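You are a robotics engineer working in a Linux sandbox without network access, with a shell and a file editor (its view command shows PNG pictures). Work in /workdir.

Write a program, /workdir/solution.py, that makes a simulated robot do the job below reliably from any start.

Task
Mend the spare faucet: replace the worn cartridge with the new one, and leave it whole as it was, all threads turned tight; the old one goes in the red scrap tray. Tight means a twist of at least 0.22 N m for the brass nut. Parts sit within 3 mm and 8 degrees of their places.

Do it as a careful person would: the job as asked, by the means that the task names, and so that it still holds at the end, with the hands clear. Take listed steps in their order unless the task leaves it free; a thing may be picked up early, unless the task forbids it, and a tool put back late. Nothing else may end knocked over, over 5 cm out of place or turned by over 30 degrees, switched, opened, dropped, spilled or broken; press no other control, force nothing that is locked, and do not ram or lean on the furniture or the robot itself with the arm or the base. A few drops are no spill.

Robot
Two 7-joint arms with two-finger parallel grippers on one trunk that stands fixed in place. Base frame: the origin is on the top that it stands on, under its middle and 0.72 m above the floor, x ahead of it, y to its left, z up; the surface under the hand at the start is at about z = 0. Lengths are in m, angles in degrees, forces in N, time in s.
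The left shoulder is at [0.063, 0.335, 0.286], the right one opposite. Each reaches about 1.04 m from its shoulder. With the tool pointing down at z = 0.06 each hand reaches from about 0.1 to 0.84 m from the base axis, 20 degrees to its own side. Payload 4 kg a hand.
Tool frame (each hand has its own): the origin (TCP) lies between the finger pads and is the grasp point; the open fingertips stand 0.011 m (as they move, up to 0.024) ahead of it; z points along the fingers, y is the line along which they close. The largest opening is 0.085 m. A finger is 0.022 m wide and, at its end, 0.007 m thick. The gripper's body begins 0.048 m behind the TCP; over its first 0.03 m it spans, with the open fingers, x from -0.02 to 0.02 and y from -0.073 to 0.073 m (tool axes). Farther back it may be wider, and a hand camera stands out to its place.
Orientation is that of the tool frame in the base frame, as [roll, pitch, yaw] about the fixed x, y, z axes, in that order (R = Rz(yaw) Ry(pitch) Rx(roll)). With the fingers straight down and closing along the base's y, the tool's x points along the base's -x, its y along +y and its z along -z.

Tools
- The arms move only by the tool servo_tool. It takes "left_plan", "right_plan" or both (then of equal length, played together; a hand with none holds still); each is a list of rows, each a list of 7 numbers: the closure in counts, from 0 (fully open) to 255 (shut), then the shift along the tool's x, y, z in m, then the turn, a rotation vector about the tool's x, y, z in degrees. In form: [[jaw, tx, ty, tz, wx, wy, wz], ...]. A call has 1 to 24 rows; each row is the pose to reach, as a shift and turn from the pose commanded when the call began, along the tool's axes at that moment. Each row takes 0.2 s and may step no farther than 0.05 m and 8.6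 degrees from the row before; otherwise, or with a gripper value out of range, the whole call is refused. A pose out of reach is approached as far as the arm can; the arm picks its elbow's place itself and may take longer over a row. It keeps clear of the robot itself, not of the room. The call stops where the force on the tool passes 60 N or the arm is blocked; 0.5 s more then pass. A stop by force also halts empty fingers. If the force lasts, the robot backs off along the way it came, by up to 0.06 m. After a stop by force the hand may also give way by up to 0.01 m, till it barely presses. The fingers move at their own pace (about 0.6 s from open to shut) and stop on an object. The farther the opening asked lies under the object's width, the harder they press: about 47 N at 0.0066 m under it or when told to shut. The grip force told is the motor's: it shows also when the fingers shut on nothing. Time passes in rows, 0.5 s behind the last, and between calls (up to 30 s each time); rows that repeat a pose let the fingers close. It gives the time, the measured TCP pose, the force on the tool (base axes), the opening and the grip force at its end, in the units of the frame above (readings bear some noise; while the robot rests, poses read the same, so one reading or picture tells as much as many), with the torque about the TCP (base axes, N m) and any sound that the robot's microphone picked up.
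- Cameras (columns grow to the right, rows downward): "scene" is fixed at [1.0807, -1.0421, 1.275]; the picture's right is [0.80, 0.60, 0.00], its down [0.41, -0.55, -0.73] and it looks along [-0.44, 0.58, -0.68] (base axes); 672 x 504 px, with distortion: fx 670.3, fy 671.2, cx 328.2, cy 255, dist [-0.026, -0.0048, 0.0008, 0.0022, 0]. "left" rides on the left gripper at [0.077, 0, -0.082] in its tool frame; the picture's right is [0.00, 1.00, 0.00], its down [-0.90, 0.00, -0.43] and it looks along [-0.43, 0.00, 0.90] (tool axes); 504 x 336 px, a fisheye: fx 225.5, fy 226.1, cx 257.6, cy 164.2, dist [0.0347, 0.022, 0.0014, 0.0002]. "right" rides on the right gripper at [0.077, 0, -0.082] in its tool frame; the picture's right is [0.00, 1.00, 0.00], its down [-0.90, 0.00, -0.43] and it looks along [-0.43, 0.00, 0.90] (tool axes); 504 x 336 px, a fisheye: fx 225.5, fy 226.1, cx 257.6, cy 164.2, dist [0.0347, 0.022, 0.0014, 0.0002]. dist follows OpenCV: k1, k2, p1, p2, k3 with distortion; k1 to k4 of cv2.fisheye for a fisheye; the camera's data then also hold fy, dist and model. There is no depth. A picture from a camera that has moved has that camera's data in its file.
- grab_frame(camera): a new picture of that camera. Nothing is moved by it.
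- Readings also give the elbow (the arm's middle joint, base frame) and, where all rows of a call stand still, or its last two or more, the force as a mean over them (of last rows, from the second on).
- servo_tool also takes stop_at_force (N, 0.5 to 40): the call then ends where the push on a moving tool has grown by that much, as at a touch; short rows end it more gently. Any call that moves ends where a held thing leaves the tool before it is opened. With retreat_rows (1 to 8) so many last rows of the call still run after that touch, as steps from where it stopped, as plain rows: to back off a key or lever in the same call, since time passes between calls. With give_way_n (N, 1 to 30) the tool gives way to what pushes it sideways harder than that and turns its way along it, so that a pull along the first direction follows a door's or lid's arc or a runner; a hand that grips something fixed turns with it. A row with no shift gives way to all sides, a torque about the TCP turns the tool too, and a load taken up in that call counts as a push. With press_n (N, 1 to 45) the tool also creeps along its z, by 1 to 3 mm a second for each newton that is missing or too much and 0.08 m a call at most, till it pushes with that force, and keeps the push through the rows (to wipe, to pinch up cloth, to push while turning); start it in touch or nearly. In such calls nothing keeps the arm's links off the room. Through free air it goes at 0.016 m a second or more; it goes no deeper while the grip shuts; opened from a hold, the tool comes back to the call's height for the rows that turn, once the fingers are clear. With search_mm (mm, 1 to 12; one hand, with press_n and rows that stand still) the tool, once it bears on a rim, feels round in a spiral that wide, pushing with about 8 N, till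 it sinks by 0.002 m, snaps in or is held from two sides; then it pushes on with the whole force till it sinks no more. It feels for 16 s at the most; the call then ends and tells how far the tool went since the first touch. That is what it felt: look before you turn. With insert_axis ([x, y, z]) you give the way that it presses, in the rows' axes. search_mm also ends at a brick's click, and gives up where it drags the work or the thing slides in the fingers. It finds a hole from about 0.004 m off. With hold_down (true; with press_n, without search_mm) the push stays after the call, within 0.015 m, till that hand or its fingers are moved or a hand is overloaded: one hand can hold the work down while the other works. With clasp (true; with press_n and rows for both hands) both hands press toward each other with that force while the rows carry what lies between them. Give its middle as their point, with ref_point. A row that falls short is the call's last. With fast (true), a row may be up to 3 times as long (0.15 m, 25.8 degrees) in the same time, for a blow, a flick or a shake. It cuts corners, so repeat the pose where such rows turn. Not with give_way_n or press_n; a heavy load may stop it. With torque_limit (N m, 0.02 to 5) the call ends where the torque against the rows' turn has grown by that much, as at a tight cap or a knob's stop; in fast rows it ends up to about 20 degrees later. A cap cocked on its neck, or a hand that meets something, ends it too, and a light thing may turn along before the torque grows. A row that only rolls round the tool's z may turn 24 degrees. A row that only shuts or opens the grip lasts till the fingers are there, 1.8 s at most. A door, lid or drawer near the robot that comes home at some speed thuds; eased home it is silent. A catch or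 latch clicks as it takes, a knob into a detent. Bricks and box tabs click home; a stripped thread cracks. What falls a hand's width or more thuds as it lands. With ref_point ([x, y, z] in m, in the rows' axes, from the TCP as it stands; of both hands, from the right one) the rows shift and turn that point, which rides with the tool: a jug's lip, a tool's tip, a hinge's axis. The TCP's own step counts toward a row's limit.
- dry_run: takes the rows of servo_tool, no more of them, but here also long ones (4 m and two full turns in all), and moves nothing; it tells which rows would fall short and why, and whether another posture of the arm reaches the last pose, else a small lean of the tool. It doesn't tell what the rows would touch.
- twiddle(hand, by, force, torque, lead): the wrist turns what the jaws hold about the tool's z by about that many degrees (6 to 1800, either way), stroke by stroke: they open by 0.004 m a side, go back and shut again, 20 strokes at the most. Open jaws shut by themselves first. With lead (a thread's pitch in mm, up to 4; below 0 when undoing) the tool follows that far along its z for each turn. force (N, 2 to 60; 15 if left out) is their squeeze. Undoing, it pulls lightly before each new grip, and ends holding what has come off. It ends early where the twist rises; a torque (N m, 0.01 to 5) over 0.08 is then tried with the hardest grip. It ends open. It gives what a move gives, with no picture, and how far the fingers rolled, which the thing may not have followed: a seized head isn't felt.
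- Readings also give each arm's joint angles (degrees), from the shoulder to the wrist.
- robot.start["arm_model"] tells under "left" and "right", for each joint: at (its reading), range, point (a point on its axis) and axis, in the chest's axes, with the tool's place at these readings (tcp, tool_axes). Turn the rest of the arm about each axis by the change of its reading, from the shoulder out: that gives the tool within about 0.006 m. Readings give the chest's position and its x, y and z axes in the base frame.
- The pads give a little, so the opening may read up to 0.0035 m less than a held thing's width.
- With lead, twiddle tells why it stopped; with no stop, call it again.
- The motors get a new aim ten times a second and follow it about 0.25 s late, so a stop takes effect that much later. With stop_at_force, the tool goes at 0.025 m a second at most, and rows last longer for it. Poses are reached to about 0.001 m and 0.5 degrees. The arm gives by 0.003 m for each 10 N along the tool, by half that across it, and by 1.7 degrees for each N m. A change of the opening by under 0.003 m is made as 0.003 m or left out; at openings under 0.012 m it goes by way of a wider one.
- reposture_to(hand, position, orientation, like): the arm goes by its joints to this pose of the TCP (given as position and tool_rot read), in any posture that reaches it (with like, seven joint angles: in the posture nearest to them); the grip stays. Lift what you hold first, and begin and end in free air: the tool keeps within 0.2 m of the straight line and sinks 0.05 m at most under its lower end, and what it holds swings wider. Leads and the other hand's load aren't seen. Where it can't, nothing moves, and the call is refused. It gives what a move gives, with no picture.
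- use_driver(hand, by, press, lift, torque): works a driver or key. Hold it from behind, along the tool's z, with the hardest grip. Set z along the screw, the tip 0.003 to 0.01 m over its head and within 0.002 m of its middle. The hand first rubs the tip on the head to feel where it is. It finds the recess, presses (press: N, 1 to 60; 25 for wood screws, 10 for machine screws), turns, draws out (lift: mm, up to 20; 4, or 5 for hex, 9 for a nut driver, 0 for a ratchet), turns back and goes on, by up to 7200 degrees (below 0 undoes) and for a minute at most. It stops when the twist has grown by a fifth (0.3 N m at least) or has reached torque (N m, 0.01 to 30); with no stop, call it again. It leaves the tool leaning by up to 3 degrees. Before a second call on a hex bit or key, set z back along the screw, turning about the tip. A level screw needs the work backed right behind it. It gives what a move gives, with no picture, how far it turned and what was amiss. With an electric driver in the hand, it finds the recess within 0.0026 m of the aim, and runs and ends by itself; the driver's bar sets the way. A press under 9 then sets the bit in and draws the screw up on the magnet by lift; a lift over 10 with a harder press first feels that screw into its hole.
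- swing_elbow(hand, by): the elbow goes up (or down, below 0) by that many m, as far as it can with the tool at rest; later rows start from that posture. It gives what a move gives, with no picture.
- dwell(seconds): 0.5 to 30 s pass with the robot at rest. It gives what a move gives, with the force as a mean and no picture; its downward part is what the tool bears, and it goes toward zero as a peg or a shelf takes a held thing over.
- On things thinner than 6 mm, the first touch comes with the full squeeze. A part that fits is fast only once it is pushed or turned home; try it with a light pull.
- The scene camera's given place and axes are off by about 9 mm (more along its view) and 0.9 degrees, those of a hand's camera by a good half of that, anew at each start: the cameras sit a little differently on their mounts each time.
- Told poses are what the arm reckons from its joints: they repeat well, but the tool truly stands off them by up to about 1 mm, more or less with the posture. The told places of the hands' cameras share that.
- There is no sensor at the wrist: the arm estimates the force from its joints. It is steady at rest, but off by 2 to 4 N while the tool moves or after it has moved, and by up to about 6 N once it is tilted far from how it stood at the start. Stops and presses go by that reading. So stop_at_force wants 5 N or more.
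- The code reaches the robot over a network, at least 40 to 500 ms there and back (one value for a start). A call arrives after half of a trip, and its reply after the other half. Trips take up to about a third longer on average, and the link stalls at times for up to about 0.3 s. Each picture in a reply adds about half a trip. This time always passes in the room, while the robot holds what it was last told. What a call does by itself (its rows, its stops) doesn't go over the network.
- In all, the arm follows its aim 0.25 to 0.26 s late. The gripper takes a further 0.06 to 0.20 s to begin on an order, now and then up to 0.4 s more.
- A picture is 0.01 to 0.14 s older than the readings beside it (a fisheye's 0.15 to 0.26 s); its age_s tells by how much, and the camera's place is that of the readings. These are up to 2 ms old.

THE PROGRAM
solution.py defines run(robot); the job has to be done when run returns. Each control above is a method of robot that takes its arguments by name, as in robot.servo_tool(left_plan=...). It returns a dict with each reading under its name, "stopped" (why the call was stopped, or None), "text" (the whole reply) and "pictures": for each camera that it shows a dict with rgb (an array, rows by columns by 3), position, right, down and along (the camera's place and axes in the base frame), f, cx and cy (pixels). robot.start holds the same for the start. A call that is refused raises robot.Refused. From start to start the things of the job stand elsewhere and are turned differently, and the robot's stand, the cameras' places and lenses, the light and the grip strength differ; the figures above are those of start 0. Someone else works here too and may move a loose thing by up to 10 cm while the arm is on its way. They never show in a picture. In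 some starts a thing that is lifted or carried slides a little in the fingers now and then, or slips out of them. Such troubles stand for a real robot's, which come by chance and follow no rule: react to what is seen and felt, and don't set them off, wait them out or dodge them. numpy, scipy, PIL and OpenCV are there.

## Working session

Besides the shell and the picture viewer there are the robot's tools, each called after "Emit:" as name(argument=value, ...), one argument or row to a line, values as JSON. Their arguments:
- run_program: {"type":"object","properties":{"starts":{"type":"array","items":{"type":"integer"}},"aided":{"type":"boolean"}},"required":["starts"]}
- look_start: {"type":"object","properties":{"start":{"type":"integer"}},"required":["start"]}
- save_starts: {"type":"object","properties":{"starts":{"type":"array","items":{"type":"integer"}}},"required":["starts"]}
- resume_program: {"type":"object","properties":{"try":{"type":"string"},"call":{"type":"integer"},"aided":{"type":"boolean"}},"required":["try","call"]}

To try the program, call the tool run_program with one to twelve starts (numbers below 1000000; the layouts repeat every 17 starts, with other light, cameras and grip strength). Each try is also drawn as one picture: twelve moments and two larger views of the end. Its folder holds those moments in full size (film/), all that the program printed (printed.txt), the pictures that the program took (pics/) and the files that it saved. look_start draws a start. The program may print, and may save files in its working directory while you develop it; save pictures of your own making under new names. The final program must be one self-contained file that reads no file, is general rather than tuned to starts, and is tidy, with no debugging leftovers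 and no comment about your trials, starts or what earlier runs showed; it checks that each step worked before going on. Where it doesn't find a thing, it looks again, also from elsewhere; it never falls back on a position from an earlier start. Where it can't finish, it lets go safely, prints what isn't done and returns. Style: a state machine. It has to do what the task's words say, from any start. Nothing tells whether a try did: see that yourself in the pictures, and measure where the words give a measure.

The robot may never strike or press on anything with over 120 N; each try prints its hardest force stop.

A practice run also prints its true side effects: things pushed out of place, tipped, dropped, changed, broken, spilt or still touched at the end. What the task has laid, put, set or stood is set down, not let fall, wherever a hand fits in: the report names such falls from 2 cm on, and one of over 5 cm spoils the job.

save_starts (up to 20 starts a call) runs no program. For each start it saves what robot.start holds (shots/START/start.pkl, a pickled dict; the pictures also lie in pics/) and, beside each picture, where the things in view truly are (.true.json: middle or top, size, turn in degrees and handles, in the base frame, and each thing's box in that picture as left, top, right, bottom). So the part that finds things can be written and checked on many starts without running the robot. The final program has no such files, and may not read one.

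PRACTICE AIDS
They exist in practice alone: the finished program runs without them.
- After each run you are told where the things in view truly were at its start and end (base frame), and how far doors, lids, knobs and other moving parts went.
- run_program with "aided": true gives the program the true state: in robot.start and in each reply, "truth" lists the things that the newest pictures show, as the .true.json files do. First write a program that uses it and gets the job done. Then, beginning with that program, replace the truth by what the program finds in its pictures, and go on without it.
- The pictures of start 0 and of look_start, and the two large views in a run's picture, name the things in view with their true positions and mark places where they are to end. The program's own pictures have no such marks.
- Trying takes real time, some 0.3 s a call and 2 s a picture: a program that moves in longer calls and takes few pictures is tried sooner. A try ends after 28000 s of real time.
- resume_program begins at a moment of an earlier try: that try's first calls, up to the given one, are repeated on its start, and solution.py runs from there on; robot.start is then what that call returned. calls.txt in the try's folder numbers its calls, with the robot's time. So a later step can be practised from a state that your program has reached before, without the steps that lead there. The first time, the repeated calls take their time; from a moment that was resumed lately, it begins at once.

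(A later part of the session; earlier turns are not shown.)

```bash
cd /workdir; cat dev/src/80_plan.py dev/src/40_fit.py
```

```text
# ---------------------------------------------------------------- choosing grasps and places

TABLE_LIFT = 0.07
STEEPEST_HAND = 47
STROKE = 120
BACK_OFF = 0.06
NO_ARM = np.array([[0, 0, 9, 0.01]])


def is_on_faucet(pose):
    return pose[2, 3] > 0.08


def hover(part, pose, grasp):
    """The tool's pose with a part lifted clear of a place."""
    return raised(pose @ grasp.pose, part.lift if is_on_faucet(pose) else TABLE_LIFT)


def rest_pose(arm):
    return pointing_down(arm.shoulder + 0.4 * direction(30 * arm.outward) + 0.17 * UP, -35 * arm.outward)


def backed_off(tool):
    return tool @ frame((0, 0, -BACK_OFF))


def room_between(grasp, other):
    """The gap between two hands on the same part, be their jaws shut or open."""
    hands = [np.concatenate([moved_spheres(each.pose, hand_spheres(opening)) for opening in (each.width, each.opening)])
             for each in (grasp, other)]
    return sphere_gap(*hands)


@cache
def takeovers(part, grasp):
    """The grasps from the top with which a second hand can take a part over, the best first."""
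    scored = [(min(room_between(grasp, other), 0.008) - abs(other.lean) / 10000, other) for other in part.grasps]
    return [other for score, other in sorted(scored, key=lambda pair: -pair[0]) if score > LEAST_CLEARANCE][:4]


class Planner:
    """Weighs the ways in which a step can be done."""

    def __init__(self, room):
        self.room = room
        self.dice = np.random.default_rng(0)
        self.misses = Counter()     # how often each grasp has failed

    def ease(self, arm, part, pose, grasp, others=None):
        """How well an arm can take or leave a part at a pose with a grasp: about 1 at best, 0 if not at all."""
        tool = pose @ grasp.pose
        if tilt_of(tool) < 180 - STEEPEST_HAND or abs(tool[2, 1]) > 0.26:
            return 0.0
        postures = [arm.posture(T) for T in (tool, raised(tool, 0.03), hover(part, pose, grasp))]
        if any(joints is None for joints in postures):
            return 0.0
        spheres = np.array([arm.spheres(joints, grasp.opening, NO_LOAD) for joints in postures])
        floor = pose[2, 3] if is_on_faucet(pose) else self.room.floor(tool[None, :3, 3])[0]
        ignore = self.room.stack if is_on_faucet(pose) else (part.name,)
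        others = self.room.other_spheres(arm) if others is None else others
        gap = self.room.gaps(spheres, others, ignore, floor).min()
        lifted = moved_spheres(hover(part, pose, grasp), load_of(part, grasp))
        if min(gap, self.room.gaps(lifted[None], others, ignore, floor).min()) < LEAST_CLEARANCE:
            return 0.0
        slack = np.minimum(arm.highest - postures, postures - arm.lowest).min(axis=0)
        comfort = 0.6 * min(gap / CLEARANCE, 1) + 0.2 * min(slack[6] / 25, 1) + 0.2 * min(slack[3] / 10, 1)
        return float(comfort * (1 - abs(grasp.lean) / 100))

    def first_with_route(self, arm, scored, goal_of):
        """Of (score, choice) pairs, the best choice to whose goal the arm has a way; None if there is none."""
        ranked = sorted((pair for pair in scored if pair[0] > 0), key=lambda pair: -pair[0])
        return next((choice for clearance in (CLEARANCE, TIGHT_CLEARANCE) for _, choice in ranked[:20]
                     if self.room.route(arm, goal_of(choice), clearance)), None)

    def goals(self, part):
        """The poses in which a part may end."""
        if part is WORN:
            floor = raised(self.room.things["red tray"], TRAY_FLOOR)
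            return [floor @ pose for attitude in ATTITUDES[part.name] for pose in attitude.poses[::len(attitude.poses) // 12]]
        return [self.room.seat(part) @ standing(0, 0, 0, yaw) for yaw in (ALL_ROUND if part is NUT else (0,))]

    def ease_at_goal(self, arm, part, grasp):
        if grasp not in part.guides or (part is NUT and grasp.lean):
            return 0.0
        return max(self.ease(arm, part, pose, grasp, NO_ARM) for pose in self.goals(part))

    def can_take(self, arm, part, pose):
        return any(self.ease(arm, part, pose, grasp, NO_ARM) for grasp in part.grasps + part.rescues)

    def grasp_to_pull(self, arm, part):
        pose = self.room.things[part.name]

        def score(grasp):
            ease = self.ease(arm, part, pose, grasp)
            if not ease:
                return 0.0
            weakness = max(part.pull - arm.strength(arm.posture(pose @ grasp.pose)), 0)
            onward = self.ease_at_goal(arm, part, grasp) if part is WORN else 1.0
            return ease * (0.5 + onward) * 0.9 ** weakness

        grasp = self.first_with_route(arm, [(score(g), g) for g in part.grasps], lambda g: hover(part, pose, g))
        if grasp is None:
            raise Trouble(f"there is no grasp to take the {part.name} off")
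        return grasp

    def grasp_to_fetch(self, arm, part, is_true):
        """A grasp that serves all the way to the part's goal, or else one to move it to a handier place; or None."""
        pose = self.room.things[part.name]

        def score(grasp):
            ease = self.ease(arm, part, pose, grasp)
            if not (ease and (grasp.is_from_top or part is WORN or takeovers(part, grasp))):
                return 0.0
            key_in_view = 1.2 if part is NEW and grasp.pose[0, 0] > 0.5 else 1.0
            return ease * (0.01 + is_true * self.ease_at_goal(arm, part, grasp)) * key_in_view / (1 + self.misses[grasp])

        choices = part.grasps + part.rescues + (part.guides if is_true and part is NEW else [])
        return self.first_with_route(arm, [(score(g), g) for g in choices], lambda g: hover(part, pose, g))

    def neighbour(self, part):
        """The loose part that lies nearest to this one, or None if none is near."""
        apart = {other: flat_distance(self.room.middle(other.name), self.room.middle(part.name))
                 for other in PARTS.values() if other is not part and other not in self.room.mounted}
        return min((other for other in apart if apart[other] < 0.13), key=apart.get, default=None)

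    def drag_for(self, arm, part):
        """Where to put the shut fingertips on a low part, and the shift that brings it into the open; or None."""
        pose, middle = self.room.things[part.name], self.room.middle(part.name)
        if part is HANDLE:
            middle = apply(pose, part.spheres[0][:3]) * (1, 1, 0)
        top = apply(pose, corners_of(shape_of(part.name, pose)))[:, 2].max()
        floor, others = self.room.floor(middle[None])[0], self.room.other_spheres(arm)
        if top - floor > 0.06:
            return None
        body = moved_spheres(pose, np.array(part.spheres))
        scored = []
        for length, way in product((0.03, 0.05, 0.08), range(0, 360, 15)):
            shifts = np.linspace(0, length, 9)[:, None] * direction(way)
            gaps = self.room.gaps(body + np.c_[shifts, np.zeros(9)][:, None], others, (part.name,), floor)
            apart = np.linalg.norm(self.room.bare_spots - middle - shifts[-1], axis=1).min()
            if (np.any(gaps < np.minimum(gaps[0], 0.0) - 0.003) or np.any(self.room.floor(middle + 1.3 * shifts) != floor)
                    or (floor == 0 and apart > 0.04)):
                continue
            for lean, azimuth in product((0, 20, -20, -40), ALL_ROUND):
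                tips = pointing_down(middle + top * UP, azimuth, lean * direction(azimuth + 90))
                start = tips @ frame((0, 0, -fingertip_reach(0)))
                gap = min(self.room.gap_at(arm, T, (part.name,), floor, 0.0, NO_LOAD, others)
                          for T in (raised(start, 0.06), start, frame(shifts[-1]) @ start))
                score = min(gaps[-1].min(), 0.04) + min(gap, 0.015) - abs(lean) / 4000 - length / 20
                scored.append(((gap > 0) * (1 + score), (start, shifts[-1])))
        return self.first_with_route(arm, scored, lambda choice: raised(choice[0], 0.06))

    def goal_for(self, arm):
        """The best goal for the part in a hand, as it is held; None if it has to be taken anew."""
        part, grasp = arm.held.part, arm.held.grasp
        if not (arm.held.is_true and self.ease_at_goal(arm, part, grasp)):
            return None
        poses = self.goals(part)
        if part is NUT:
            start = self.stroke_azimuth(arm, 0, 5) + STROKE
            poses = [self.room.seat(NUT) @ standing(0, 0, 0, start - yaw_of(self.room.seat(NUT) @ grasp.pose))]
        scored = [(self.ease(arm, part, pose, grasp), pose) for pose in poses]
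        return self.first_with_route(arm, scored, lambda pose: hover(part, pose, grasp))

    def parking_places(self, arms, others):
        """Places on the bare table for these arms, each with a cost: near the faucet and far from the edge is best."""
        spots, edge = self.room.bare_spots[::3], self.room.edge_distances[::3]
        reach = np.array([np.linalg.norm((spots - arm.shoulder)[:, :2], axis=1) for arm in arms])
        balls = np.c_[spots + 0.012 * UP, np.full(len(spots), 0.028)][:, None]
        gaps = self.room.gaps(balls, others, (), 0.0).min(axis=1)
        costs = (np.linalg.norm(spots - place_of(self.room.things["faucet"]), axis=1) + 0.5 * np.abs(reach - 0.42).max(axis=0)
                 + 2 * np.maximum(0.16 - edge, 0) + 5 * np.maximum(0.055 - gaps, 0))
        kept = (gaps > 0.025) & (spots[:, 0] > arms[0].shoulder[0]) & np.all((reach > 0.25) & (reach < 0.68), axis=0)
        return sorted(zip(costs[kept], spots[kept]), key=lambda pair: pair[0])

    def parking_pose(self, arm, taker):
        """Where to set down the part in a hand, so that the taker can easily take it up for its goal; or None."""
        part, grasp = arm.held.part, arm.held.grasp
        others = self.room.other_spheres(arm)
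        rest, guides = UPRIGHT, sorted(part.guides, key=lambda g: -self.ease_at_goal(taker, part, g))
        guides = [g for g in guides if g.is_from_top][:3]
        if not grasp.is_from_top:
            rest = max((each.poses[0] for each in ATTITUDES[part.name]), key=lambda T: tilt_of(T @ grasp.pose))
            guides, taker = [grasp], arm
        yaw = yaw_of(arm.pose) - yaw_of(rest @ grasp.pose) - heading(arm.place - arm.shoulder)
        places = self.parking_places((arm, taker), others)
        choices = sorted(product(places[:60] + places[60::len(places) // 60 + 1], range(-135, 181, 45)),
                         key=lambda choice: choice[0][0] + abs(choice[1]) / 1000)
        poses = [standing(*place, yaw + heading(place - arm.shoulder) + turn) @ rest for (_, place), turn in choices]

        def suits(pose, least):
            spheres = moved_spheres(pose, np.array(part.spheres))
            return (all(np.linalg.norm(self.room.bare_spots[:, :2] - s[:2], axis=1).min() < 0.03 for s in spheres)
                    and self.room.gaps(spheres[None], others, (), 0.0).min() > 0.055 * least
                    and self.ease(arm, part, pose, grasp) > least * (1 - abs(grasp.lean) / 100)
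                    and any(self.ease(taker, part, pose, g, NO_ARM) > least * (1 - abs(g.lean) / 100) for g in guides))

        for least in (0.7, 0.3):
            for pose in islice((pose for pose in poses if suits(pose, least)), 0, 60, 3):
                if self.room.route(arm, hover(part, pose, grasp)):
                    return pose
        return None

    def meeting(self, giver):
        """A pose of the part in a hand at which the other hand can take it from the top, and the grasp for that."""
        part, given, taker = giver.held.part, giver.held.grasp, self.room.other(giver)
        middle = (giver.shoulder + taker.shoulder) * (0.5, 0.5, 0)
        scored = []
        for taken, _ in product(takeovers(part, given), range(4000)):
            pose = frame(middle + self.dice.uniform((0.2, -0.2, 0.14), (0.65, 0.2, 0.4)))
            pose[:3, :3] = Rotation.from_quat(self.dice.normal(size=4)).as_matrix()
            ways = [(arm, grasp, arm.posture(T)) for arm, grasp in ((giver, given), (taker, taken))
                    for T in (pose @ grasp.pose, backed_off(pose @ grasp.pose))]
            if any(joints is None for _, _, joints in ways):
                continue
            slack = min(np.minimum(arm.highest - joints, joints - arm.lowest).min() for arm, _, joints in ways)
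            spheres = np.array([arm.spheres(joints, grasp.width, NO_LOAD) for arm, grasp, joints in ways])
            gap = self.room.gaps(spheres, NO_ARM).min()
            if gap > 0.04 and sphere_gap(spheres[0], spheres[2]) > LEAST_CLEARANCE:
                cost = pose[2, 3] + flat_distance(pose[:3, 3], giver.place) / 2 + abs(taken.lean) / 100
                scored.append((2 + min(slack, 20) / 100 + 4 * min(gap, 0.08) - cost, (pose, taken)))
        chosen = self.first_with_route(giver, scored, lambda choice: choice[0] @ given.pose)
        if chosen is None:
            raise Trouble(f"the {part.name} cannot be handed over")
        return chosen

    def stroke_azimuth(self, arm, first, step):
        """The azimuth at which the strokes that screw the nut in end; they start a stroke before it."""
        place = place_of(self.room.seat(NUT) @ NUT_FLATS.pose)

        def score(azimuth):
            poses = [pointing_down(place, azimuth + turn) for turn in range(0, STROKE + 1, 30)]
            postures = [arm.posture(pose) for pose in poses]
            if any(joints is None for joints in postures) or np.ptp(np.array(postures)[:, 6]) > STROKE + 30:
                return -1.0
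            gap = min(self.room.gap_at(arm, pose, self.room.stack, opening=0.055, load=NO_LOAD) for pose in poses)
            return min(gap, 0.03) - 0.00005 * abs(postures[2][6])

        azimuth = max(first + np.arange(0, 360, step), key=score)
        if score(azimuth) < 0:
            raise Trouble("there is no room to turn the nut")
        return azimuth

    def holds(self, holder):
        """Poses in which an arm's open fingers bear on the board, with their scores and the poses to come from."""
        worker, faucet = self.room.other(holder), self.room.things["faucet"]
        ahead = heading(faucet[:3, 3] - worker.shoulder)
        postures = [worker.posture(pointing_down(faucet[:3, 3] + 0.155 * UP, ahead + turn)) for turn in range(-150, 151, 50)]
        sweep = np.concatenate([NO_ARM] + [worker.spheres(joints, 0.052) for joints in postures if joints is not None])
        scored = []
        for turn, tilt in product(range(-105, 106, 15), (54, 48, 60)):
            azimuth = yaw_of(faucet) + 90 + turn
            tips = pointing_down(faucet[:3, 3] + 0.036 * direction(azimuth) + BOARD_TOP * UP, azimuth,
                                 tilt * direction(azimuth + 90))
            pose = tips @ frame((-HALF_PAD, 0, -fingertip_reach(WIDEST)))
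            entry = raised(pose, 0.03) @ frame((0, 0, -0.09))
            gap = min(self.room.gap_at(holder, T, self.room.stack, others=sweep) for T in (pose, entry))
            if gap > 0.005:
                scored.append((0.5 + min(gap / CLEARANCE, 1) - abs(tilt - 54) / 40 - abs(turn) / 400, (pose, entry)))
        return scored

    def fitness(self, arm):
        """How well the job goes with this arm as the worker and the other one holding."""
        faucet, cartridge = self.room.things["faucet"], self.room.things["new cartridge"]
        holds = self.holds(self.room.other(arm))
        if not holds or arm.posture(pointing_down(faucet[:3, 3] + 0.225 * UP, heading(faucet[:3, 3] - arm.shoulder))) is None:
            return 0.0
        score, (hold, _) = max(holds, key=lambda pair: pair[0])
        holder = self.room.other(arm)
        places = self.parking_places((arm,), holder.spheres(holder.posture(hold)))
        reach = max(self.ease(arm, NEW, cartridge, grasp, NO_ARM) for grasp in NEW.grasps)
        strain = max(flat_distance(arm.shoulder, faucet[:3, 3]) - 0.5, 0)
        return score * (0.05 + reach) * min(len(places) / 40 + 0.1, 1) * np.exp(-4 * strain)


# ---------------------------------------------------------------- fitting a shape to the edges in pictures

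FAIR_SLOPE = 0.05
MOUNT_SPREAD = np.array([0.004, 0.004, 0.007, 0.4, 0.4, 0.4])
FROM_NEAR = (3, 2, 1.5, 1, 1, 0.8)
FROM_AFAR = (9, 7, 5, 4) + FROM_NEAR


def doubled(normals):
    """Directions with their angle doubled, so that opposite ones are alike."""
    x, y = normals.T
    return np.c_[x * x - y * y, 2 * x * y]


class Trace:
    """The edges of a shape that one view should show; the points are in the shape's frame."""

    def __init__(self, shape, view, pose):
        self.view = view
        eye = apply(inverse(pose), view.camera[:3, 3])
        pieces = []
        for solid in (solid for solid in shape if solid.shows):
            points, steps, outward, outline = solid.edges(eye)
            seen = outline if solid.colour else np.ones(len(points), bool)
            for other in (other for other in shape if other is not solid):
                seen = seen & ~other.hides(points, eye)
            pieces.append([each[seen] for each in (points, steps, outward, np.full(len(points), solid.colour or ""),
                                                   np.full(len(points), solid.shows))])
        points, steps, outward, colours, shows = map(np.concatenate, zip(*pieces))
        pixels, ahead, beside = view.project(apply(pose, [points, points + steps, points + outward / 1000]))
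        lengths = np.linalg.norm(ahead - pixels, axis=1)
        normals = (ahead - pixels)[:, ::-1] * (1, -1) / (lengths[:, None] + 1e-9)
        normals *= np.sign(np.sum(normals * (beside - pixels), axis=1))[:, None]
        distances = np.linalg.norm(points - eye, axis=1)
        kept = view.sees(pixels, distances) & (lengths > 0.2) & np.isfinite(normals[:, 0])
        self.points, self.colours, self.pixels, self.normals, self.lengths, self.distances = (
            each[kept] for each in (points, colours, pixels, normals, lengths * shows, distances))

    def profiles(self, offsets):
        """At these distances outside each point: the picture's slope, and how much of an edge that is (0 to 1)."""
        view, normals = self.view, self.normals[:, None]
        at = self.pixels[:, None] + offsets[:, None] * normals
        slopes = sample(view.slopes, at)
        across = np.linalg.norm(slopes[..., :3] * normals[..., :1] + slopes[..., 3:] * normals[..., 1:], axis=-1)
        strength = across / (across + FAIR_SLOPE) * (across / (np.linalg.norm(slopes, axis=-1) + 1e-6)) ** 8
        for colour in set(self.colours) - {""}:
            rows = self.colours == colour
            inner, outer = (sample(view.maps[colour], at[rows] + side * normals[rows]) for side in (-2.5, 2.5))
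            strength[rows] *= np.clip(inner - outer, 0, 1)
        return across, strength * view.sees(at, self.distances[:, None])

    def misses(self, blur):
        """How far outside each point its edge lies, in pixels, and how surely."""
        offsets = np.arange(-2.5 * blur - 1, 2.5 * blur + 1.01, 0.5)
        across, strength = self.profiles(offsets)
        before, here, after = across[:, :-2], across[:, 1:-1], across[:, 2:]
        peaks = (here > before) & (here >= after)
        places = offsets[1:-1] + 0.25 * peaks * (after - before) / np.maximum(2 * here - before - after, 1e-9)
        weights = peaks * strength[:, 1:-1] ** 2 * np.exp(-0.5 * (places / blur) ** 2)
        total = weights.sum(axis=1)
        return np.sum(weights * places, axis=1) / (total + 1e-9), total / (total + 0.05)


def nudged(pose, change):
    """A pose shifted along the base's axes, and turned about them through its own origin."""
    return frame(pose[:3, 3] + change[:3], change[3:]) @ frame(-pose[:3, 3]) @ pose


def fit(shape, views, pose, spread, blurs=FROM_NEAR, calibrate=False):
    """Move a pose, by about the spread (m and degrees), till the shape's edges lie on those in the views.

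    With calibrate, the views' camera is moved on its mount as well.
    """
    spread = np.r_[spread, MOUNT_SPREAD * calibrate]
    units = np.diag(spread)[spread > 0]
    state = np.zeros(len(units))
    cameras = {view: view.camera for view in views}

    def placed(view, values):
        change = values @ units
        return nudged(pose, change[:6]), cameras[view] @ frame(change[6:9], change[9:])

    def outward(trace, values):
        T, camera = placed(trace.view, values)
        return np.sum((trace.view.project(apply(T, trace.points), camera) - trace.pixels) * trace.normals, axis=1)

    for blur in blurs:
        stiffness, pull = np.eye(len(units)), -state
        for view in views:
            trace = Trace(shape, view, placed(view, state)[0])
            misses, sureness = trace.misses(blur)
            slopes = np.nan_to_num([outward(trace, state + step) * 100 for step in np.eye(len(units)) / 100])
            weights = sureness * trace.lengths / blur ** 2
            stiffness += slopes * weights @ slopes.T
            pull = pull + slopes @ (weights * (misses - outward(trace, state)))
        state = state + np.linalg.solve(stiffness, pull)
        for view in views:
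            view.camera = placed(view, state)[1]
    return nudged(pose, (state @ units)[:6])


def least_share(values, normals, weights):
    """The mean of values on a shape's edges, taken across the direction in which it is least."""
    across = weights * (circle(1, 0, 12)[:6, :2] @ normals.T) ** 2
    return np.min(values @ across.T / (across.sum(axis=1) + 5), axis=-1)


def agreement(shape, view, pose):
    """The share of a shape's edges that a view shows where they should be."""
    trace = Trace(shape, view, pose)
    return float(least_share(trace.misses(1.0)[1], trace.normals, trace.lengths))


def scan(shape, view, pose, shifts):
    """For each shift of a pose, how well the shape's edges line up with the lines in a view."""
    trace = Trace(shape, view, frame(shifts.mean(axis=0)) @ pose)
    length = trace.lengths.sum()
    if length < 30:
        return np.zeros(len(shifts))
    picks = np.searchsorted(np.cumsum(trace.lengths), np.arange(0.5, 40) / 40 * length)
    points = apply(pose, trace.points[picks]) + shifts[:, None]
    pixels = view.project(points)
    likeness = np.sum(sample(view.lines, pixels) * doubled(trace.normals[picks]), axis=-1)
    return least_share(likeness * view.sees(pixels, view.distance(points)), trace.normals[picks], length / 40)


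TILE = 0.048


def hunt(attitudes, views, middle, reach, floor):
    """Poses in which a part may rest within reach of a place, the likeliest first; floor gives the heights there."""
    steps, count = np.arange(-7.5, 8) * TILE / 16, round(reach / TILE)
    centres = spots(*[np.arange(-count, count + 1) * TILE] * 2, 0)
    found = []
    for centre in centres[np.linalg.norm(centres, axis=1) <= reach + TILE / 4]:
        shifts = middle + centre + spots(steps, steps, 0)
        shifts[:, 2] = floor(shifts)
        busy = np.median([sample(view.maps["edges"], view.project(shifts + 0.015 * UP)) for view in views], axis=0)
        shifts = shifts[busy > 0.1]
        for attitude in attitudes if len(shifts) else ():
            scores = np.array([[scan(attitude.shape, view, pose, shifts) for view in views] for pose in attitude.poses])
            scores = np.sort(scores, axis=1)[:, -3:].mean(axis=1)
            i, j = np.unravel_index(scores.argmax(), scores.shape)
            found.append((scores[i, j], frame(shifts[j]) @ attitude.poses[i]))
    return [pose for _, pose in sorted(found, key=lambda pair: -pair[0])]
```

```bash
cd /workdir; cat dev/src/50_arm.py; cat dev/exp_drop.py dev/debug.py; cat /tmp/t.py
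```

```text
# ---------------------------------------------------------------- the arms

UPPER_ARM, FOREARM, HAND = 0.4208, 0.3143, 0.3095
JOINT_SIGNS = {"left": np.array([-1, 1, 1, 1, 1, 1, 1]), "right": np.array([1, 1, -1, 1, -1, 1, -1])}
JOINT_SWEEP = np.array([0.5, 0.5, 0.3, 0.4, 0.15, 0.25, 0.1])     # cm that the arm moves for a degree, roughly
JOINT_MARGIN = np.array([6, 6, 6, 2.5, 6, 3, 8])
STRAIGHTEST_ELBOW = 12.0
FLANGE = np.diag([-1.0, -1.0, 1.0])
SHOULDER_TORQUE = 37.0
ARM_WEIGHTS = np.array([19.6, 20.0, 10.3])
GIVE = 0.0003
NO_LOAD = np.empty((0, 4))
MOST_ROWS = 24


def about_z(angle):
    c, s = np.cos(np.radians(angle)), np.sin(np.radians(angle))
    return np.array([[c, -s, 0], [s, c, 0], [0, 0, 1]])


def about_y(angle):
    c, s = np.cos(np.radians(angle)), np.sin(np.radians(angle))
    return np.array([[c, 0, s], [0, 1, 0], [-s, 0, c]])


@dataclass
class Held:
    part: Part
    grasp: Grasp
    is_true: bool       # the part sits in the jaws just as the grasp says
    was_offered: bool = False       # the other hand has tried to take it over


def load_of(part, grasp):
    """Spheres that cover a part, in the frame of the tool that holds it."""
    return moved_spheres(inverse(grasp.pose), np.array(part.spheres))


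class Link:
    """Calls the robot and keeps its latest readings."""

    def __init__(self, robot):
        self.robot = robot
        self.reading = dict(robot.start)
        self.sounds = ""

    def call(self, tool, **arguments):
        try:
            reply = getattr(self.robot, tool)(**arguments)
        except self.robot.Refused as refusal:
            raise Refusal(f"{tool} was refused: {refusal}") from None
        self.reading.update(reply)
        self.sounds += str(reply.get("heard") or "")
        return reply


class Arm:
    """Readings, kinematics and calls of one arm."""

    def __init__(self, link, side):
        self.link, self.side = link, side
        model = link.reading["arm_model"][side]
        self.shoulder = np.array([*model["point"][0][:2], model["point"][1][2]]) + link.reading["chest position"]
        self.outward = np.sign(self.shoulder[1])
        self.lowest = np.array(model["range"])[:, 0] + JOINT_MARGIN
        self.highest = np.array(model["range"])[:, 1] - JOINT_MARGIN
        self.lowest[3] = STRAIGHTEST_ELBOW
        self.opening = WIDEST
        self.held = None

    def read(self, name):
        return self.link.reading[f"{self.side}_{name}"]

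    @property
    def pose(self):
        T = frame(self.read("position"))
        T[:3, :3] = Rotation.from_euler("xyz", self.read("tool_rot"), degrees=True).as_matrix()
        return T

    @property
    def height(self):
        return self.read("position")[2]

    @property
    def width(self):
        return self.read("grip_width")

    @property
    def push(self):
        """The force with which the tool bears down."""
        return self.read("wrist_force")[2]

    @property
    def place(self):
        return np.array(self.read("position"))

    @property
    def load(self):
        if not self.held:
            return NO_LOAD
        return load_of(self.held.part, self.held.grasp) + (0, 0, 0, 0 if self.held.is_true else 0.008)

    @property
    def joints(self):
        return np.array(self.read("joint angles")) * JOINT_SIGNS[self.side]

    def forward(self, joints):
        """The elbow, the wrist and the tool pose at these joint angles."""
        upper = about_z(joints[0]) @ about_y(joints[1])
        fore = upper @ about_z(joints[2]) @ about_y(joints[3])
        hand = fore @ about_z(joints[4]) @ about_y(joints[5]) @ about_z(joints[6])
        elbow = self.shoulder + UPPER_ARM * upper[:, 2]
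        wrist = elbow + FOREARM * fore[:, 2]
        tool = np.eye(4)
        tool[:3, :3], tool[:3, 3] = hand @ FLANGE, wrist + HAND * hand[:, 2]
        return elbow, wrist, tool

    def posture(self, tool):
        """Joint angles that reach a pose with the elbow at its highest, or None."""
        reach = tool[:3, 3] - HAND * tool[:3, 2] - self.shoulder
        length = np.linalg.norm(reach)
        cosine = (length ** 2 - UPPER_ARM ** 2 - FOREARM ** 2) / (2 * UPPER_ARM * FOREARM)
        if abs(cosine) > 1:
            return None
        bend = np.arccos(cosine)
        pitch = np.arccos(reach[2] / length) - np.arctan2(FOREARM * np.sin(bend), UPPER_ARM + FOREARM * cosine)
        M = (about_z(heading(reach)) @ about_y(np.degrees(pitch + bend))).T @ tool[:3, :3] @ FLANGE
        joints = np.degrees([np.radians(heading(reach)), pitch, 0, bend, np.arctan2(M[1, 2], M[0, 2]),
                             np.arccos(np.clip(M[2, 2], -1, 1)), np.arctan2(M[2, 1], -M[2, 0])])
        return joints if np.all(joints >= self.lowest) and np.all(joints <= self.highest) else None

    def within_reach(self, pose):
        """The pose, shifted toward the shoulder or away from it as far as the arm needs; None if that is no help."""
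        away = pose[:3, 3] - self.shoulder
        way = direction(heading(away)) * np.sign(0.42 - np.hypot(*away[:2]))
        shifted = (frame(way * distance) @ pose for distance in np.arange(0, 0.2, 0.01))
        return next((T for T in shifted if self.posture(T) is not None), None)

    def strength(self, joints):
        """The upward pull that the shoulder has left beside the arm's own weight."""
        elbow, wrist, tool = self.forward(joints)
        elbow, wrist, tool = (flat_distance(point, self.shoulder) for point in (elbow, wrist, tool[:3, 3]))
        return (SHOULDER_TORQUE - ARM_WEIGHTS @ (elbow, wrist, tool)) / tool

    def spheres(self, joints, opening=None, load=None):
        """Spheres that cover the arm beyond its shoulder, the hand and the load."""
        elbow, wrist, tool = self.forward(joints)
        hand = np.r_[hand_spheres(self.opening if opening is None else opening), self.load if load is None else load]
        return np.r_[beads(self.shoulder, elbow, 0.058, 8)[3:], [[*elbow, 0.07]], beads(elbow, wrist, 0.05, 7)[1:],
                     [[*wrist, 0.06]], moved_spheres(tool, hand)]

    def reposture(self, pose):
        """Go to a pose with all joints turning evenly; where the robot turns that down, glide along the same way."""
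        angles = Rotation.from_matrix(pose[:3, :3]).as_euler("xyz", degrees=True)
        start, goal = self.joints, self.posture(pose)
        try:
            self.unhindered(self.link.call("reposture_to", hand=self.side, position=pose[:3, 3].tolist(),
                                           orientation=angles.tolist(), like=(goal * JOINT_SIGNS[self.side]).tolist()))
        except Refusal:
            for joints in np.linspace(start, goal, 2 + int(np.abs((goal - start) * JOINT_SWEEP).max() / 6))[1:]:
                self.glide(self.forward(joints)[2])

    def unhindered(self, reply):
        if reply["stopped"]:
            raise Trouble(f"the {self.side} arm was stopped: {reply['stopped']}")

    def servo(self, rows, **options):
        """Play rows of (opening, pose in the frame of the tool as it stands)."""
        self.opening = rows[-1][0]
        plan = [[round(255 * (1 - opening / WIDEST)), *map(float, T[:3, 3]), *map(float, turn_of(T))]
                for opening, T in rows]
        return self.link.call("servo_tool", **{f"{self.side}_plan": plan}, **options)

    def glide(self, goal, step=0.025):
        """Go to a pose near by on a straight line, beginning and ending softly."""
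        way = inverse(self.pose) @ goal
        count = max(np.linalg.norm(way[:3, 3]) / step, np.linalg.norm(turn_of(way)) / 8.0, 1)
        speeds = np.convolve(np.ones(min(int(np.ceil(count)), MOST_ROWS - 3)), (0.35, 0.35, 0.2, 0.1))
        shares = np.cumsum(speeds) / speeds.sum()
        self.unhindered(self.servo([(self.opening, frame(way[:3, 3] * s, turn_of(way) * s)) for s in shares]))

    def settle(self, goal):
        """Go to a pose near by and take out what is left over."""
        for _ in range(4):
            miss = inverse(self.pose) @ goal
            if np.linalg.norm(miss[:3, 3]) < 0.0007 and np.linalg.norm(turn_of(miss)) < 0.45:
                return
            self.glide(goal, 0.01)

    def set_jaws(self, opening):
        self.servo([(opening, np.eye(4))] * 2)

    def open_wide(self):
        if self.opening < WIDEST:
            self.set_jaws(WIDEST)

    def lift(self, height, step=0.003, **options):
        """Move straight up (down below 0) from the pose last commanded."""
        count = int(np.clip(np.ceil(abs(height) / step), 1, MOST_ROWS))
        way = self.pose[2, :3] * height
        return self.servo([(self.opening, frame(way * (i + 1) / count)) for i in range(count)], **options)

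    def roll(self, angle, step=12.0, advance=0.0, **options):
        """Turn about the fingers' axis; a positive angle screws in."""
        count = int(np.ceil(abs(angle) / step))
        shares = np.arange(1, count + 1) / count
        return self.servo([(self.opening, frame((0, 0, advance * s), (0, 0, angle * s))) for s in shares], **options)

    def touch(self, lowest, force=7):
        """Go straight down till the tool bears on something; False if it gets to the lowest height without."""
        depth = self.height - lowest
        legs = int(np.ceil(depth / 0.07))
        is_stopped = any(self.lift(-depth / legs, stop_at_force=force)["stopped"] for _ in range(legs))
        return is_stopped or self.height > lowest + 0.0018

    def reach_out(self, distance, **options):
        """Move along the fingers."""
        shares = np.arange(1, 13) / 12
        return self.servo([(self.opening, frame((0, 0, distance * s))) for s in shares], **options)

    def press(self, force, rows=10, shift=(0, 0, 0), **options):
        """Push straight down with a force, or pull up with one below 0; the shift is along the base's axes."""
        axes = self.pose[:3, :3]
        return self.servo([(self.opening, frame(shift @ axes))] * rows, press_n=abs(force),
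                          insert_axis=(-np.sign(force) * axes[2]).tolist(), **options)

    def drag(self, shift, force):
        """Slide the tool along the base's axes while it pushes down."""
        axes = self.pose[:3, :3]
        rows = [(self.opening, frame(share * shift @ axes)) for share in np.arange(1, MOST_ROWS + 1) / MOST_ROWS]
        return self.servo(rows, press_n=force, insert_axis=(-axes[2]).tolist())

    def hold_down(self, force):
        """Keep a push up, and give way to the side till there is no load that would make the work creep."""
        sideways = np.zeros(3)
        for attempt in range(8):
            is_too_weak = self.press(force, shift=sideways * GIVE, hold_down=True)["stopped"]
            sideways = np.array(self.read("wrist_force")) * (1, 1, 0)
            if is_too_weak:
                force *= 0.85
            elif attempt > 3 or np.linalg.norm(sideways) < 3:
                return

    def ease_off(self):
        """Take back a push, so that the fingers can open without a jerk."""
        for _ in range(3):
            if self.push > 4:
                self.lift(self.push * GIVE)

    def rise(self, height):
        """Go straight up to a height."""
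        if height > self.height + 0.001:
            self.glide(raised(self.pose, height - self.height), 0.012)

# emulated drops: open the fingers in the middle of a carry
DROP=dict(rng=None,done=set(),plan={})
@_wrap(Room,'travel')
def _(old,s,arm,goal):
    job=D['job']
    if DROP['rng'] is None:
        DROP['rng']=rng=np.random.default_rng(int(abs(job.link.robot.start['right_position'][0])*1e4)+SEED)
        slots=[('handle','park'),('dome','park'),('nut','park'),('worn cartridge','scrap'),('new cartridge','deliver'),('nut','deliver'),('dome','deliver'),('handle','deliver')]
        DROP['plan']={slots[i] for i in rng.permutation(8)[:COUNT]} if PLAN is None else set(PLAN)
    rng=DROP['rng']; key=(arm.held.part.name,D['state']) if arm.held else None
    if key not in DROP['plan'] or 'truth' not in job.link.robot.start: return old(s,arm,goal)
    DROP['plan'].remove(key); stops=s.route(arm,goal)
    if stops is None: return old(s,arm,goal)
    k=rng.integers(len(stops)); f=rng.choice([0,rng.uniform(0.1,0.9),rng.uniform(0.1,0.9),rng.uniform(0.1,0.9),1]) if SHARE is None else SHARE
    for T in stops[:k]: arm.reposture(T)
    T=arm.forward(arm.joints+(arm.posture(stops[k])-arm.joints)*f)[2]
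    if arm.posture(T) is not None and f>0: arm.reposture(T)
    if rng.random()<TIP:
        for lean in (50,40,30):
            T=arm.pose@frame(turn=(0,lean*rng.choice([-1,1]),0))
            if s.gap_at(arm,T)>0.01 and s.route(arm,T): old(s,arm,T); break
    L('  DROP',key,np.round(arm.place,3),'f %.1f'%f); print('DROP',key,np.round(arm.place,2))
    arm.set_jaws(arm.width+0.012); job.link.call('dwell',seconds=1); arm.set_jaws(0)
    raise Trouble('emulated slip')
MOST_TROUBLES=40
@_wrap(Job,'recover')
def _(old,s):
    T=[l.split('TROUBLE')[1][:25] for l in D['log'] if 'TROUBLE' in l]
    if len(T)>=4 and len(set(T[-4:]))==1 and 'emul' not in T[-1]: print('STUCK'); return None
    return old(s)


# ---- development wrapper (not part of the final program)
import pickle, time, sys, traceback
TRUE={'faucet':('spare faucet body',(0,0.04)),'handle':('chrome handle',(0,0.0355)),'dome':('chrome dome',(0,0)),'nut':('brass nut',(0,0)),
      'new cartridge':('new cartridge',(-0.001,0)),'worn cartridge':('worn cartridge',(-0.001,0)),'leaflet':('faucet leaflet',(0,0)),'red tray':('red scrap tray',(0,0))}
D=dict(truth={},fresh=[],recs=[],log=[],job=None,state='')
def _true(name):
    k,off=TRUE[name]; t=D['truth'].get(k)
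    return None if t is None else standing(*t['centre'][:2],t['foot_top_z'][0],t['yaw'])@frame((*off,0))
def _err(name,pose):
    T=_true(name)
    if T is None or pose is None: return ''
    d=inverse(T)@pose; return 'err[%.1f %.1f %.1f|%.1f]'%(*(d[:3,3]*1000),yaw_of(d))+(' TILT%d'%D['truth'][TRUE[name][0]]['tilt'] if D['truth'][TRUE[name][0]].get('tilt',0)>4 else '')
def L(*a): D['log'].append('%6.1f '%D['job'].link.reading['time_s']+' '.join(str(x) for x in a))
def _wrap(cls,name):
    def deco(f):
        old=getattr(cls,name)
        def g(self,*a,**k): return f(old,self,*a,**k)
        g.__name__=name; setattr(cls,name,g); return f
    return deco
@_wrap(Link,'call')
def _(old,s,tool,**a):
    try: r=old(s,tool,**a)
    except Refusal as e: L('  REFUSED',np.round(a.get('position',0),3),np.round(a.get('orientation',0)),np.round(a.get('like',0)),'from',np.round(s.reading.get(a.get('hand','left')+'_joint angles')),str(e)[:300]); raise
    tr={t['name']:t for t in r.get('truth') or []}; D['truth'].update(tr); D['n']=D.get('n',0)+1
    if tr: D['fresh']=list(tr)
    side=a.get('hand') or ('left' if 'left_plan' in a else 'right' if 'right_plan' in a else None)
    if side:
        opt={k:v for k,v in a.items() if k in('stop_at_force','press_n','torque_limit','search_mm')}
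        L('     #%d'%D['n'],tool[:5],side[0],opt or '',np.round(r[side+'_position'],4).tolist(),'az %.1f'%r[side+'_tool_rot'][2],'F',np.round(r[side+'_wrist_force']).tolist(),'Mz',r[side+'_moment'][2],'w',r[side+'_grip_width'],r.get('heard') or '',(r['stopped'] or '').replace('stopped ','STOP ')[:100])
    return r
@_wrap(Eyes,'grab')
def _(old,s,camera,subjects=()):
    r=old(s,camera,subjects); j=D['job']
    D['recs'].append(dict(tag=D['state'],subjects=subjects,camera=camera,picture=r[1],covers=[c.astype(np.float32) for c in r[2]],cast=s.casts.get(camera),mount=s.mounts.get(camera,np.eye(4)),things=dict(s.room.things),n=D.get('n'),
        held=[(a.side,a.held.part.name,a.held.grasp.pose) for a in s.room.arms if a.held],reading={k:v for k,v in s.link.reading.items() if k not in('pictures','truth','text','arm_model')},truth=dict(D['truth']),fresh=list(D['fresh'])))
    return r
_agreement=agreement; AG=[]
def agreement(*a):
    r=_agreement(*a); AG.append(r); return r
def _ag(): s=' '.join('%.2f'%a for a in AG[-8:]); AG.clear(); return 'ag '+s
@_wrap(Eyes,'calibrate')
def _(old,s,arm):
    AG.clear(); r=old(s,arm); L('  calibrate',arm.side,r,_err('faucet',s.room.things['faucet']),_ag()); return r
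@_wrap(Eyes,'locate')
def _(old,s,name,views,*a):
    AG.clear(); t=time.process_time(); r=old(s,name,views,*a); T=s.room.things[name]
    L('  locate',name,len(views),(_err(name,T)+' at %s tilt %.0f'%(np.round(T[:3,3],3).tolist(),tilt_of(T))) if r else 'NONE','sc',' '.join('%.2f'%x for x in SC),'rec',len(D['recs']),'cpu %.0f'%(time.process_time()-t)); SC.clear(); return r
SC=[]
@_wrap(Eyes,'refined')
def _(old,s,*a):
    r=old(s,*a); SC.append(r[0]); return r
@_wrap(Eyes,'confirm')
def _(old,s,arm,name,tol):
    AG.clear(); r=old(s,arm,name,tol); L('  confirm',name,r,_err(name,s.room.things[name]),_ag(),'rec',len(D['recs'])-1); return r
@_wrap(Eyes,'sits_well')
def _(old,s,arm):
    AG.clear(); r=old(s,arm); h=arm.held; L('  sits_well',h.part.name,r,_err(h.part.name,arm.pose@inverse(h.grasp.pose)),_ag(),'lean',h.grasp.lean,'az %.0f'%yaw_of(h.grasp.pose),'rec',len(D['recs'])-1); return r
@_wrap(Job,'feel_top')
def _(old,s,part):
    r=old(s,part); L('  top',part.name,r,'was %.4f'%s.tops.get(part.seat,0)); return r
for _n in [n for n in ('survey look_again hold_board release_board take_off unscrew pull_off park fetch deliver scrap push_in screw_on tighten check_seat finish recover give_up check_result hand_over nudge').split() if hasattr(Job,n)]:
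    @_wrap(Job,_n)
    def _(old,s,_n=_n):
        D['state']=_n; D['states'].append((D['n'],s.link.reading['time_s'],_n,_dump(s))); L(_n.upper(),'n',D['n'],'cpu %.0f'%time.process_time())
        try: return old(s)
        except Trouble as t: L('  TROUBLE',t); raise
import io,os
def _ids():
    o={'part '+n:p for n,p in PARTS.items()}
    for n,p in PARTS.items():
        for a in('grasps','guides','rescues'): o.update({'%s %s %d'%(n,a,i):g for i,g in enumerate(getattr(p,a))})
    return o
IDS=_ids(); REV={id(v):k for k,v in IDS.items()}
def _dump(job):
    f=io.BytesIO(); p=pickle.Pickler(f)
    p.persistent_id=lambda o: 'link' if o is job.link else 'class '+o.__name__ if o in CLS_ID.get(id(o),()) else REV.get(id(o))
    p.dump((job,D['truth'])); return f.getvalue()
CLS_ID={id(c):(c,) for c in list(globals().values()) if isinstance(c,type) and c.__module__==Job.__module__}
def _load(data,link):
    u=pickle.Unpickler(io.BytesIO(data)); u.persistent_load=lambda k: link if k=='link' else globals()[k[6:]] if k.startswith('class ') else IDS[k]
    return u.load()
def start(robot):
    D.update(truth={},fresh=[],recs=[],log=[],n=0,states=[]); t=robot.start['time_s']
    if t==0: job=Job(robot); first=None
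    else:
        run_name,call=open('/workdir/dev/resume.txt').read().split(); link=Link(robot)
        link.reading={**pickle.load(open('/workdir/shots/0/start.pkl','rb')),**robot.start}
        n,_,name,data=[x for x in pickle.load(open('/workdir/runs/%s/states.pkl'%run_name,'rb')) if x[0]==int(call)][-1]
        job,D['truth']=_load(data,link); D['n']=n; first=name
    D['job']=job; return job,first
def run(robot):
    job,first=start(robot)
    try:
        if 'experiment' in globals() and 'truth' in robot.start: experiment(job)
        elif first:
            _d=Job.decide
            def once(s): Job.decide=_d; return getattr(s,first)
            Job.decide=once; job.run()
        else: job.run()
    except Exception: print(traceback.format_exc()[-700:])
    finally:
        print('t %.0f calls %d cpu %.0f worker %s troubles %d'%(job.link.reading['time_s'],D['n'],time.process_time(),job.worker.side,job.troubles))
        pickle.dump(D['recs'],open('recs.pkl','wb')); pickle.dump(D['states'],open('states.pkl','wb')); open('log.txt','w').write('\n'.join(D['log'])+'\n')
import sys,time; sys.path.insert(0,'/workdir/dev')
from recs import *
rd,th=pickle.load(open('/workdir/runs/049_start197/st.pkl','rb'))
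link=Link(FakeRobot(rd)); l,r=arms=[Arm(link,s) for s in('left','right')]; room=Room(arms); room.things=th; p=Planner(room)
az=p.stroke_azimuth(r,0,30)+60; goal=pointing_down(place_of(th['faucet'])+0.225*UP,az); print(az,r.posture(goal))
G=lambda j: room.gaps(r.spheres(j)[None],room.other_spheres(r))[0]
print(np.round(G(r.joints),3)); print(np.round(G(r.posture(goal)),3))
for z in TRAVEL_HEIGHTS[3:]:
    T=r.within_reach(raised(r.pose,z-r.pose[2,3])); U=r.within_reach(raised(goal,z-goal[2,3])); print(z,T is not None and np.round(r.posture(T)),U is not None and np.round(U[:3,3],2), room.is_free(r,[r.joints,r.posture(T)],0.02))
print(room.route(r,rest_pose(r)) is not None)
```

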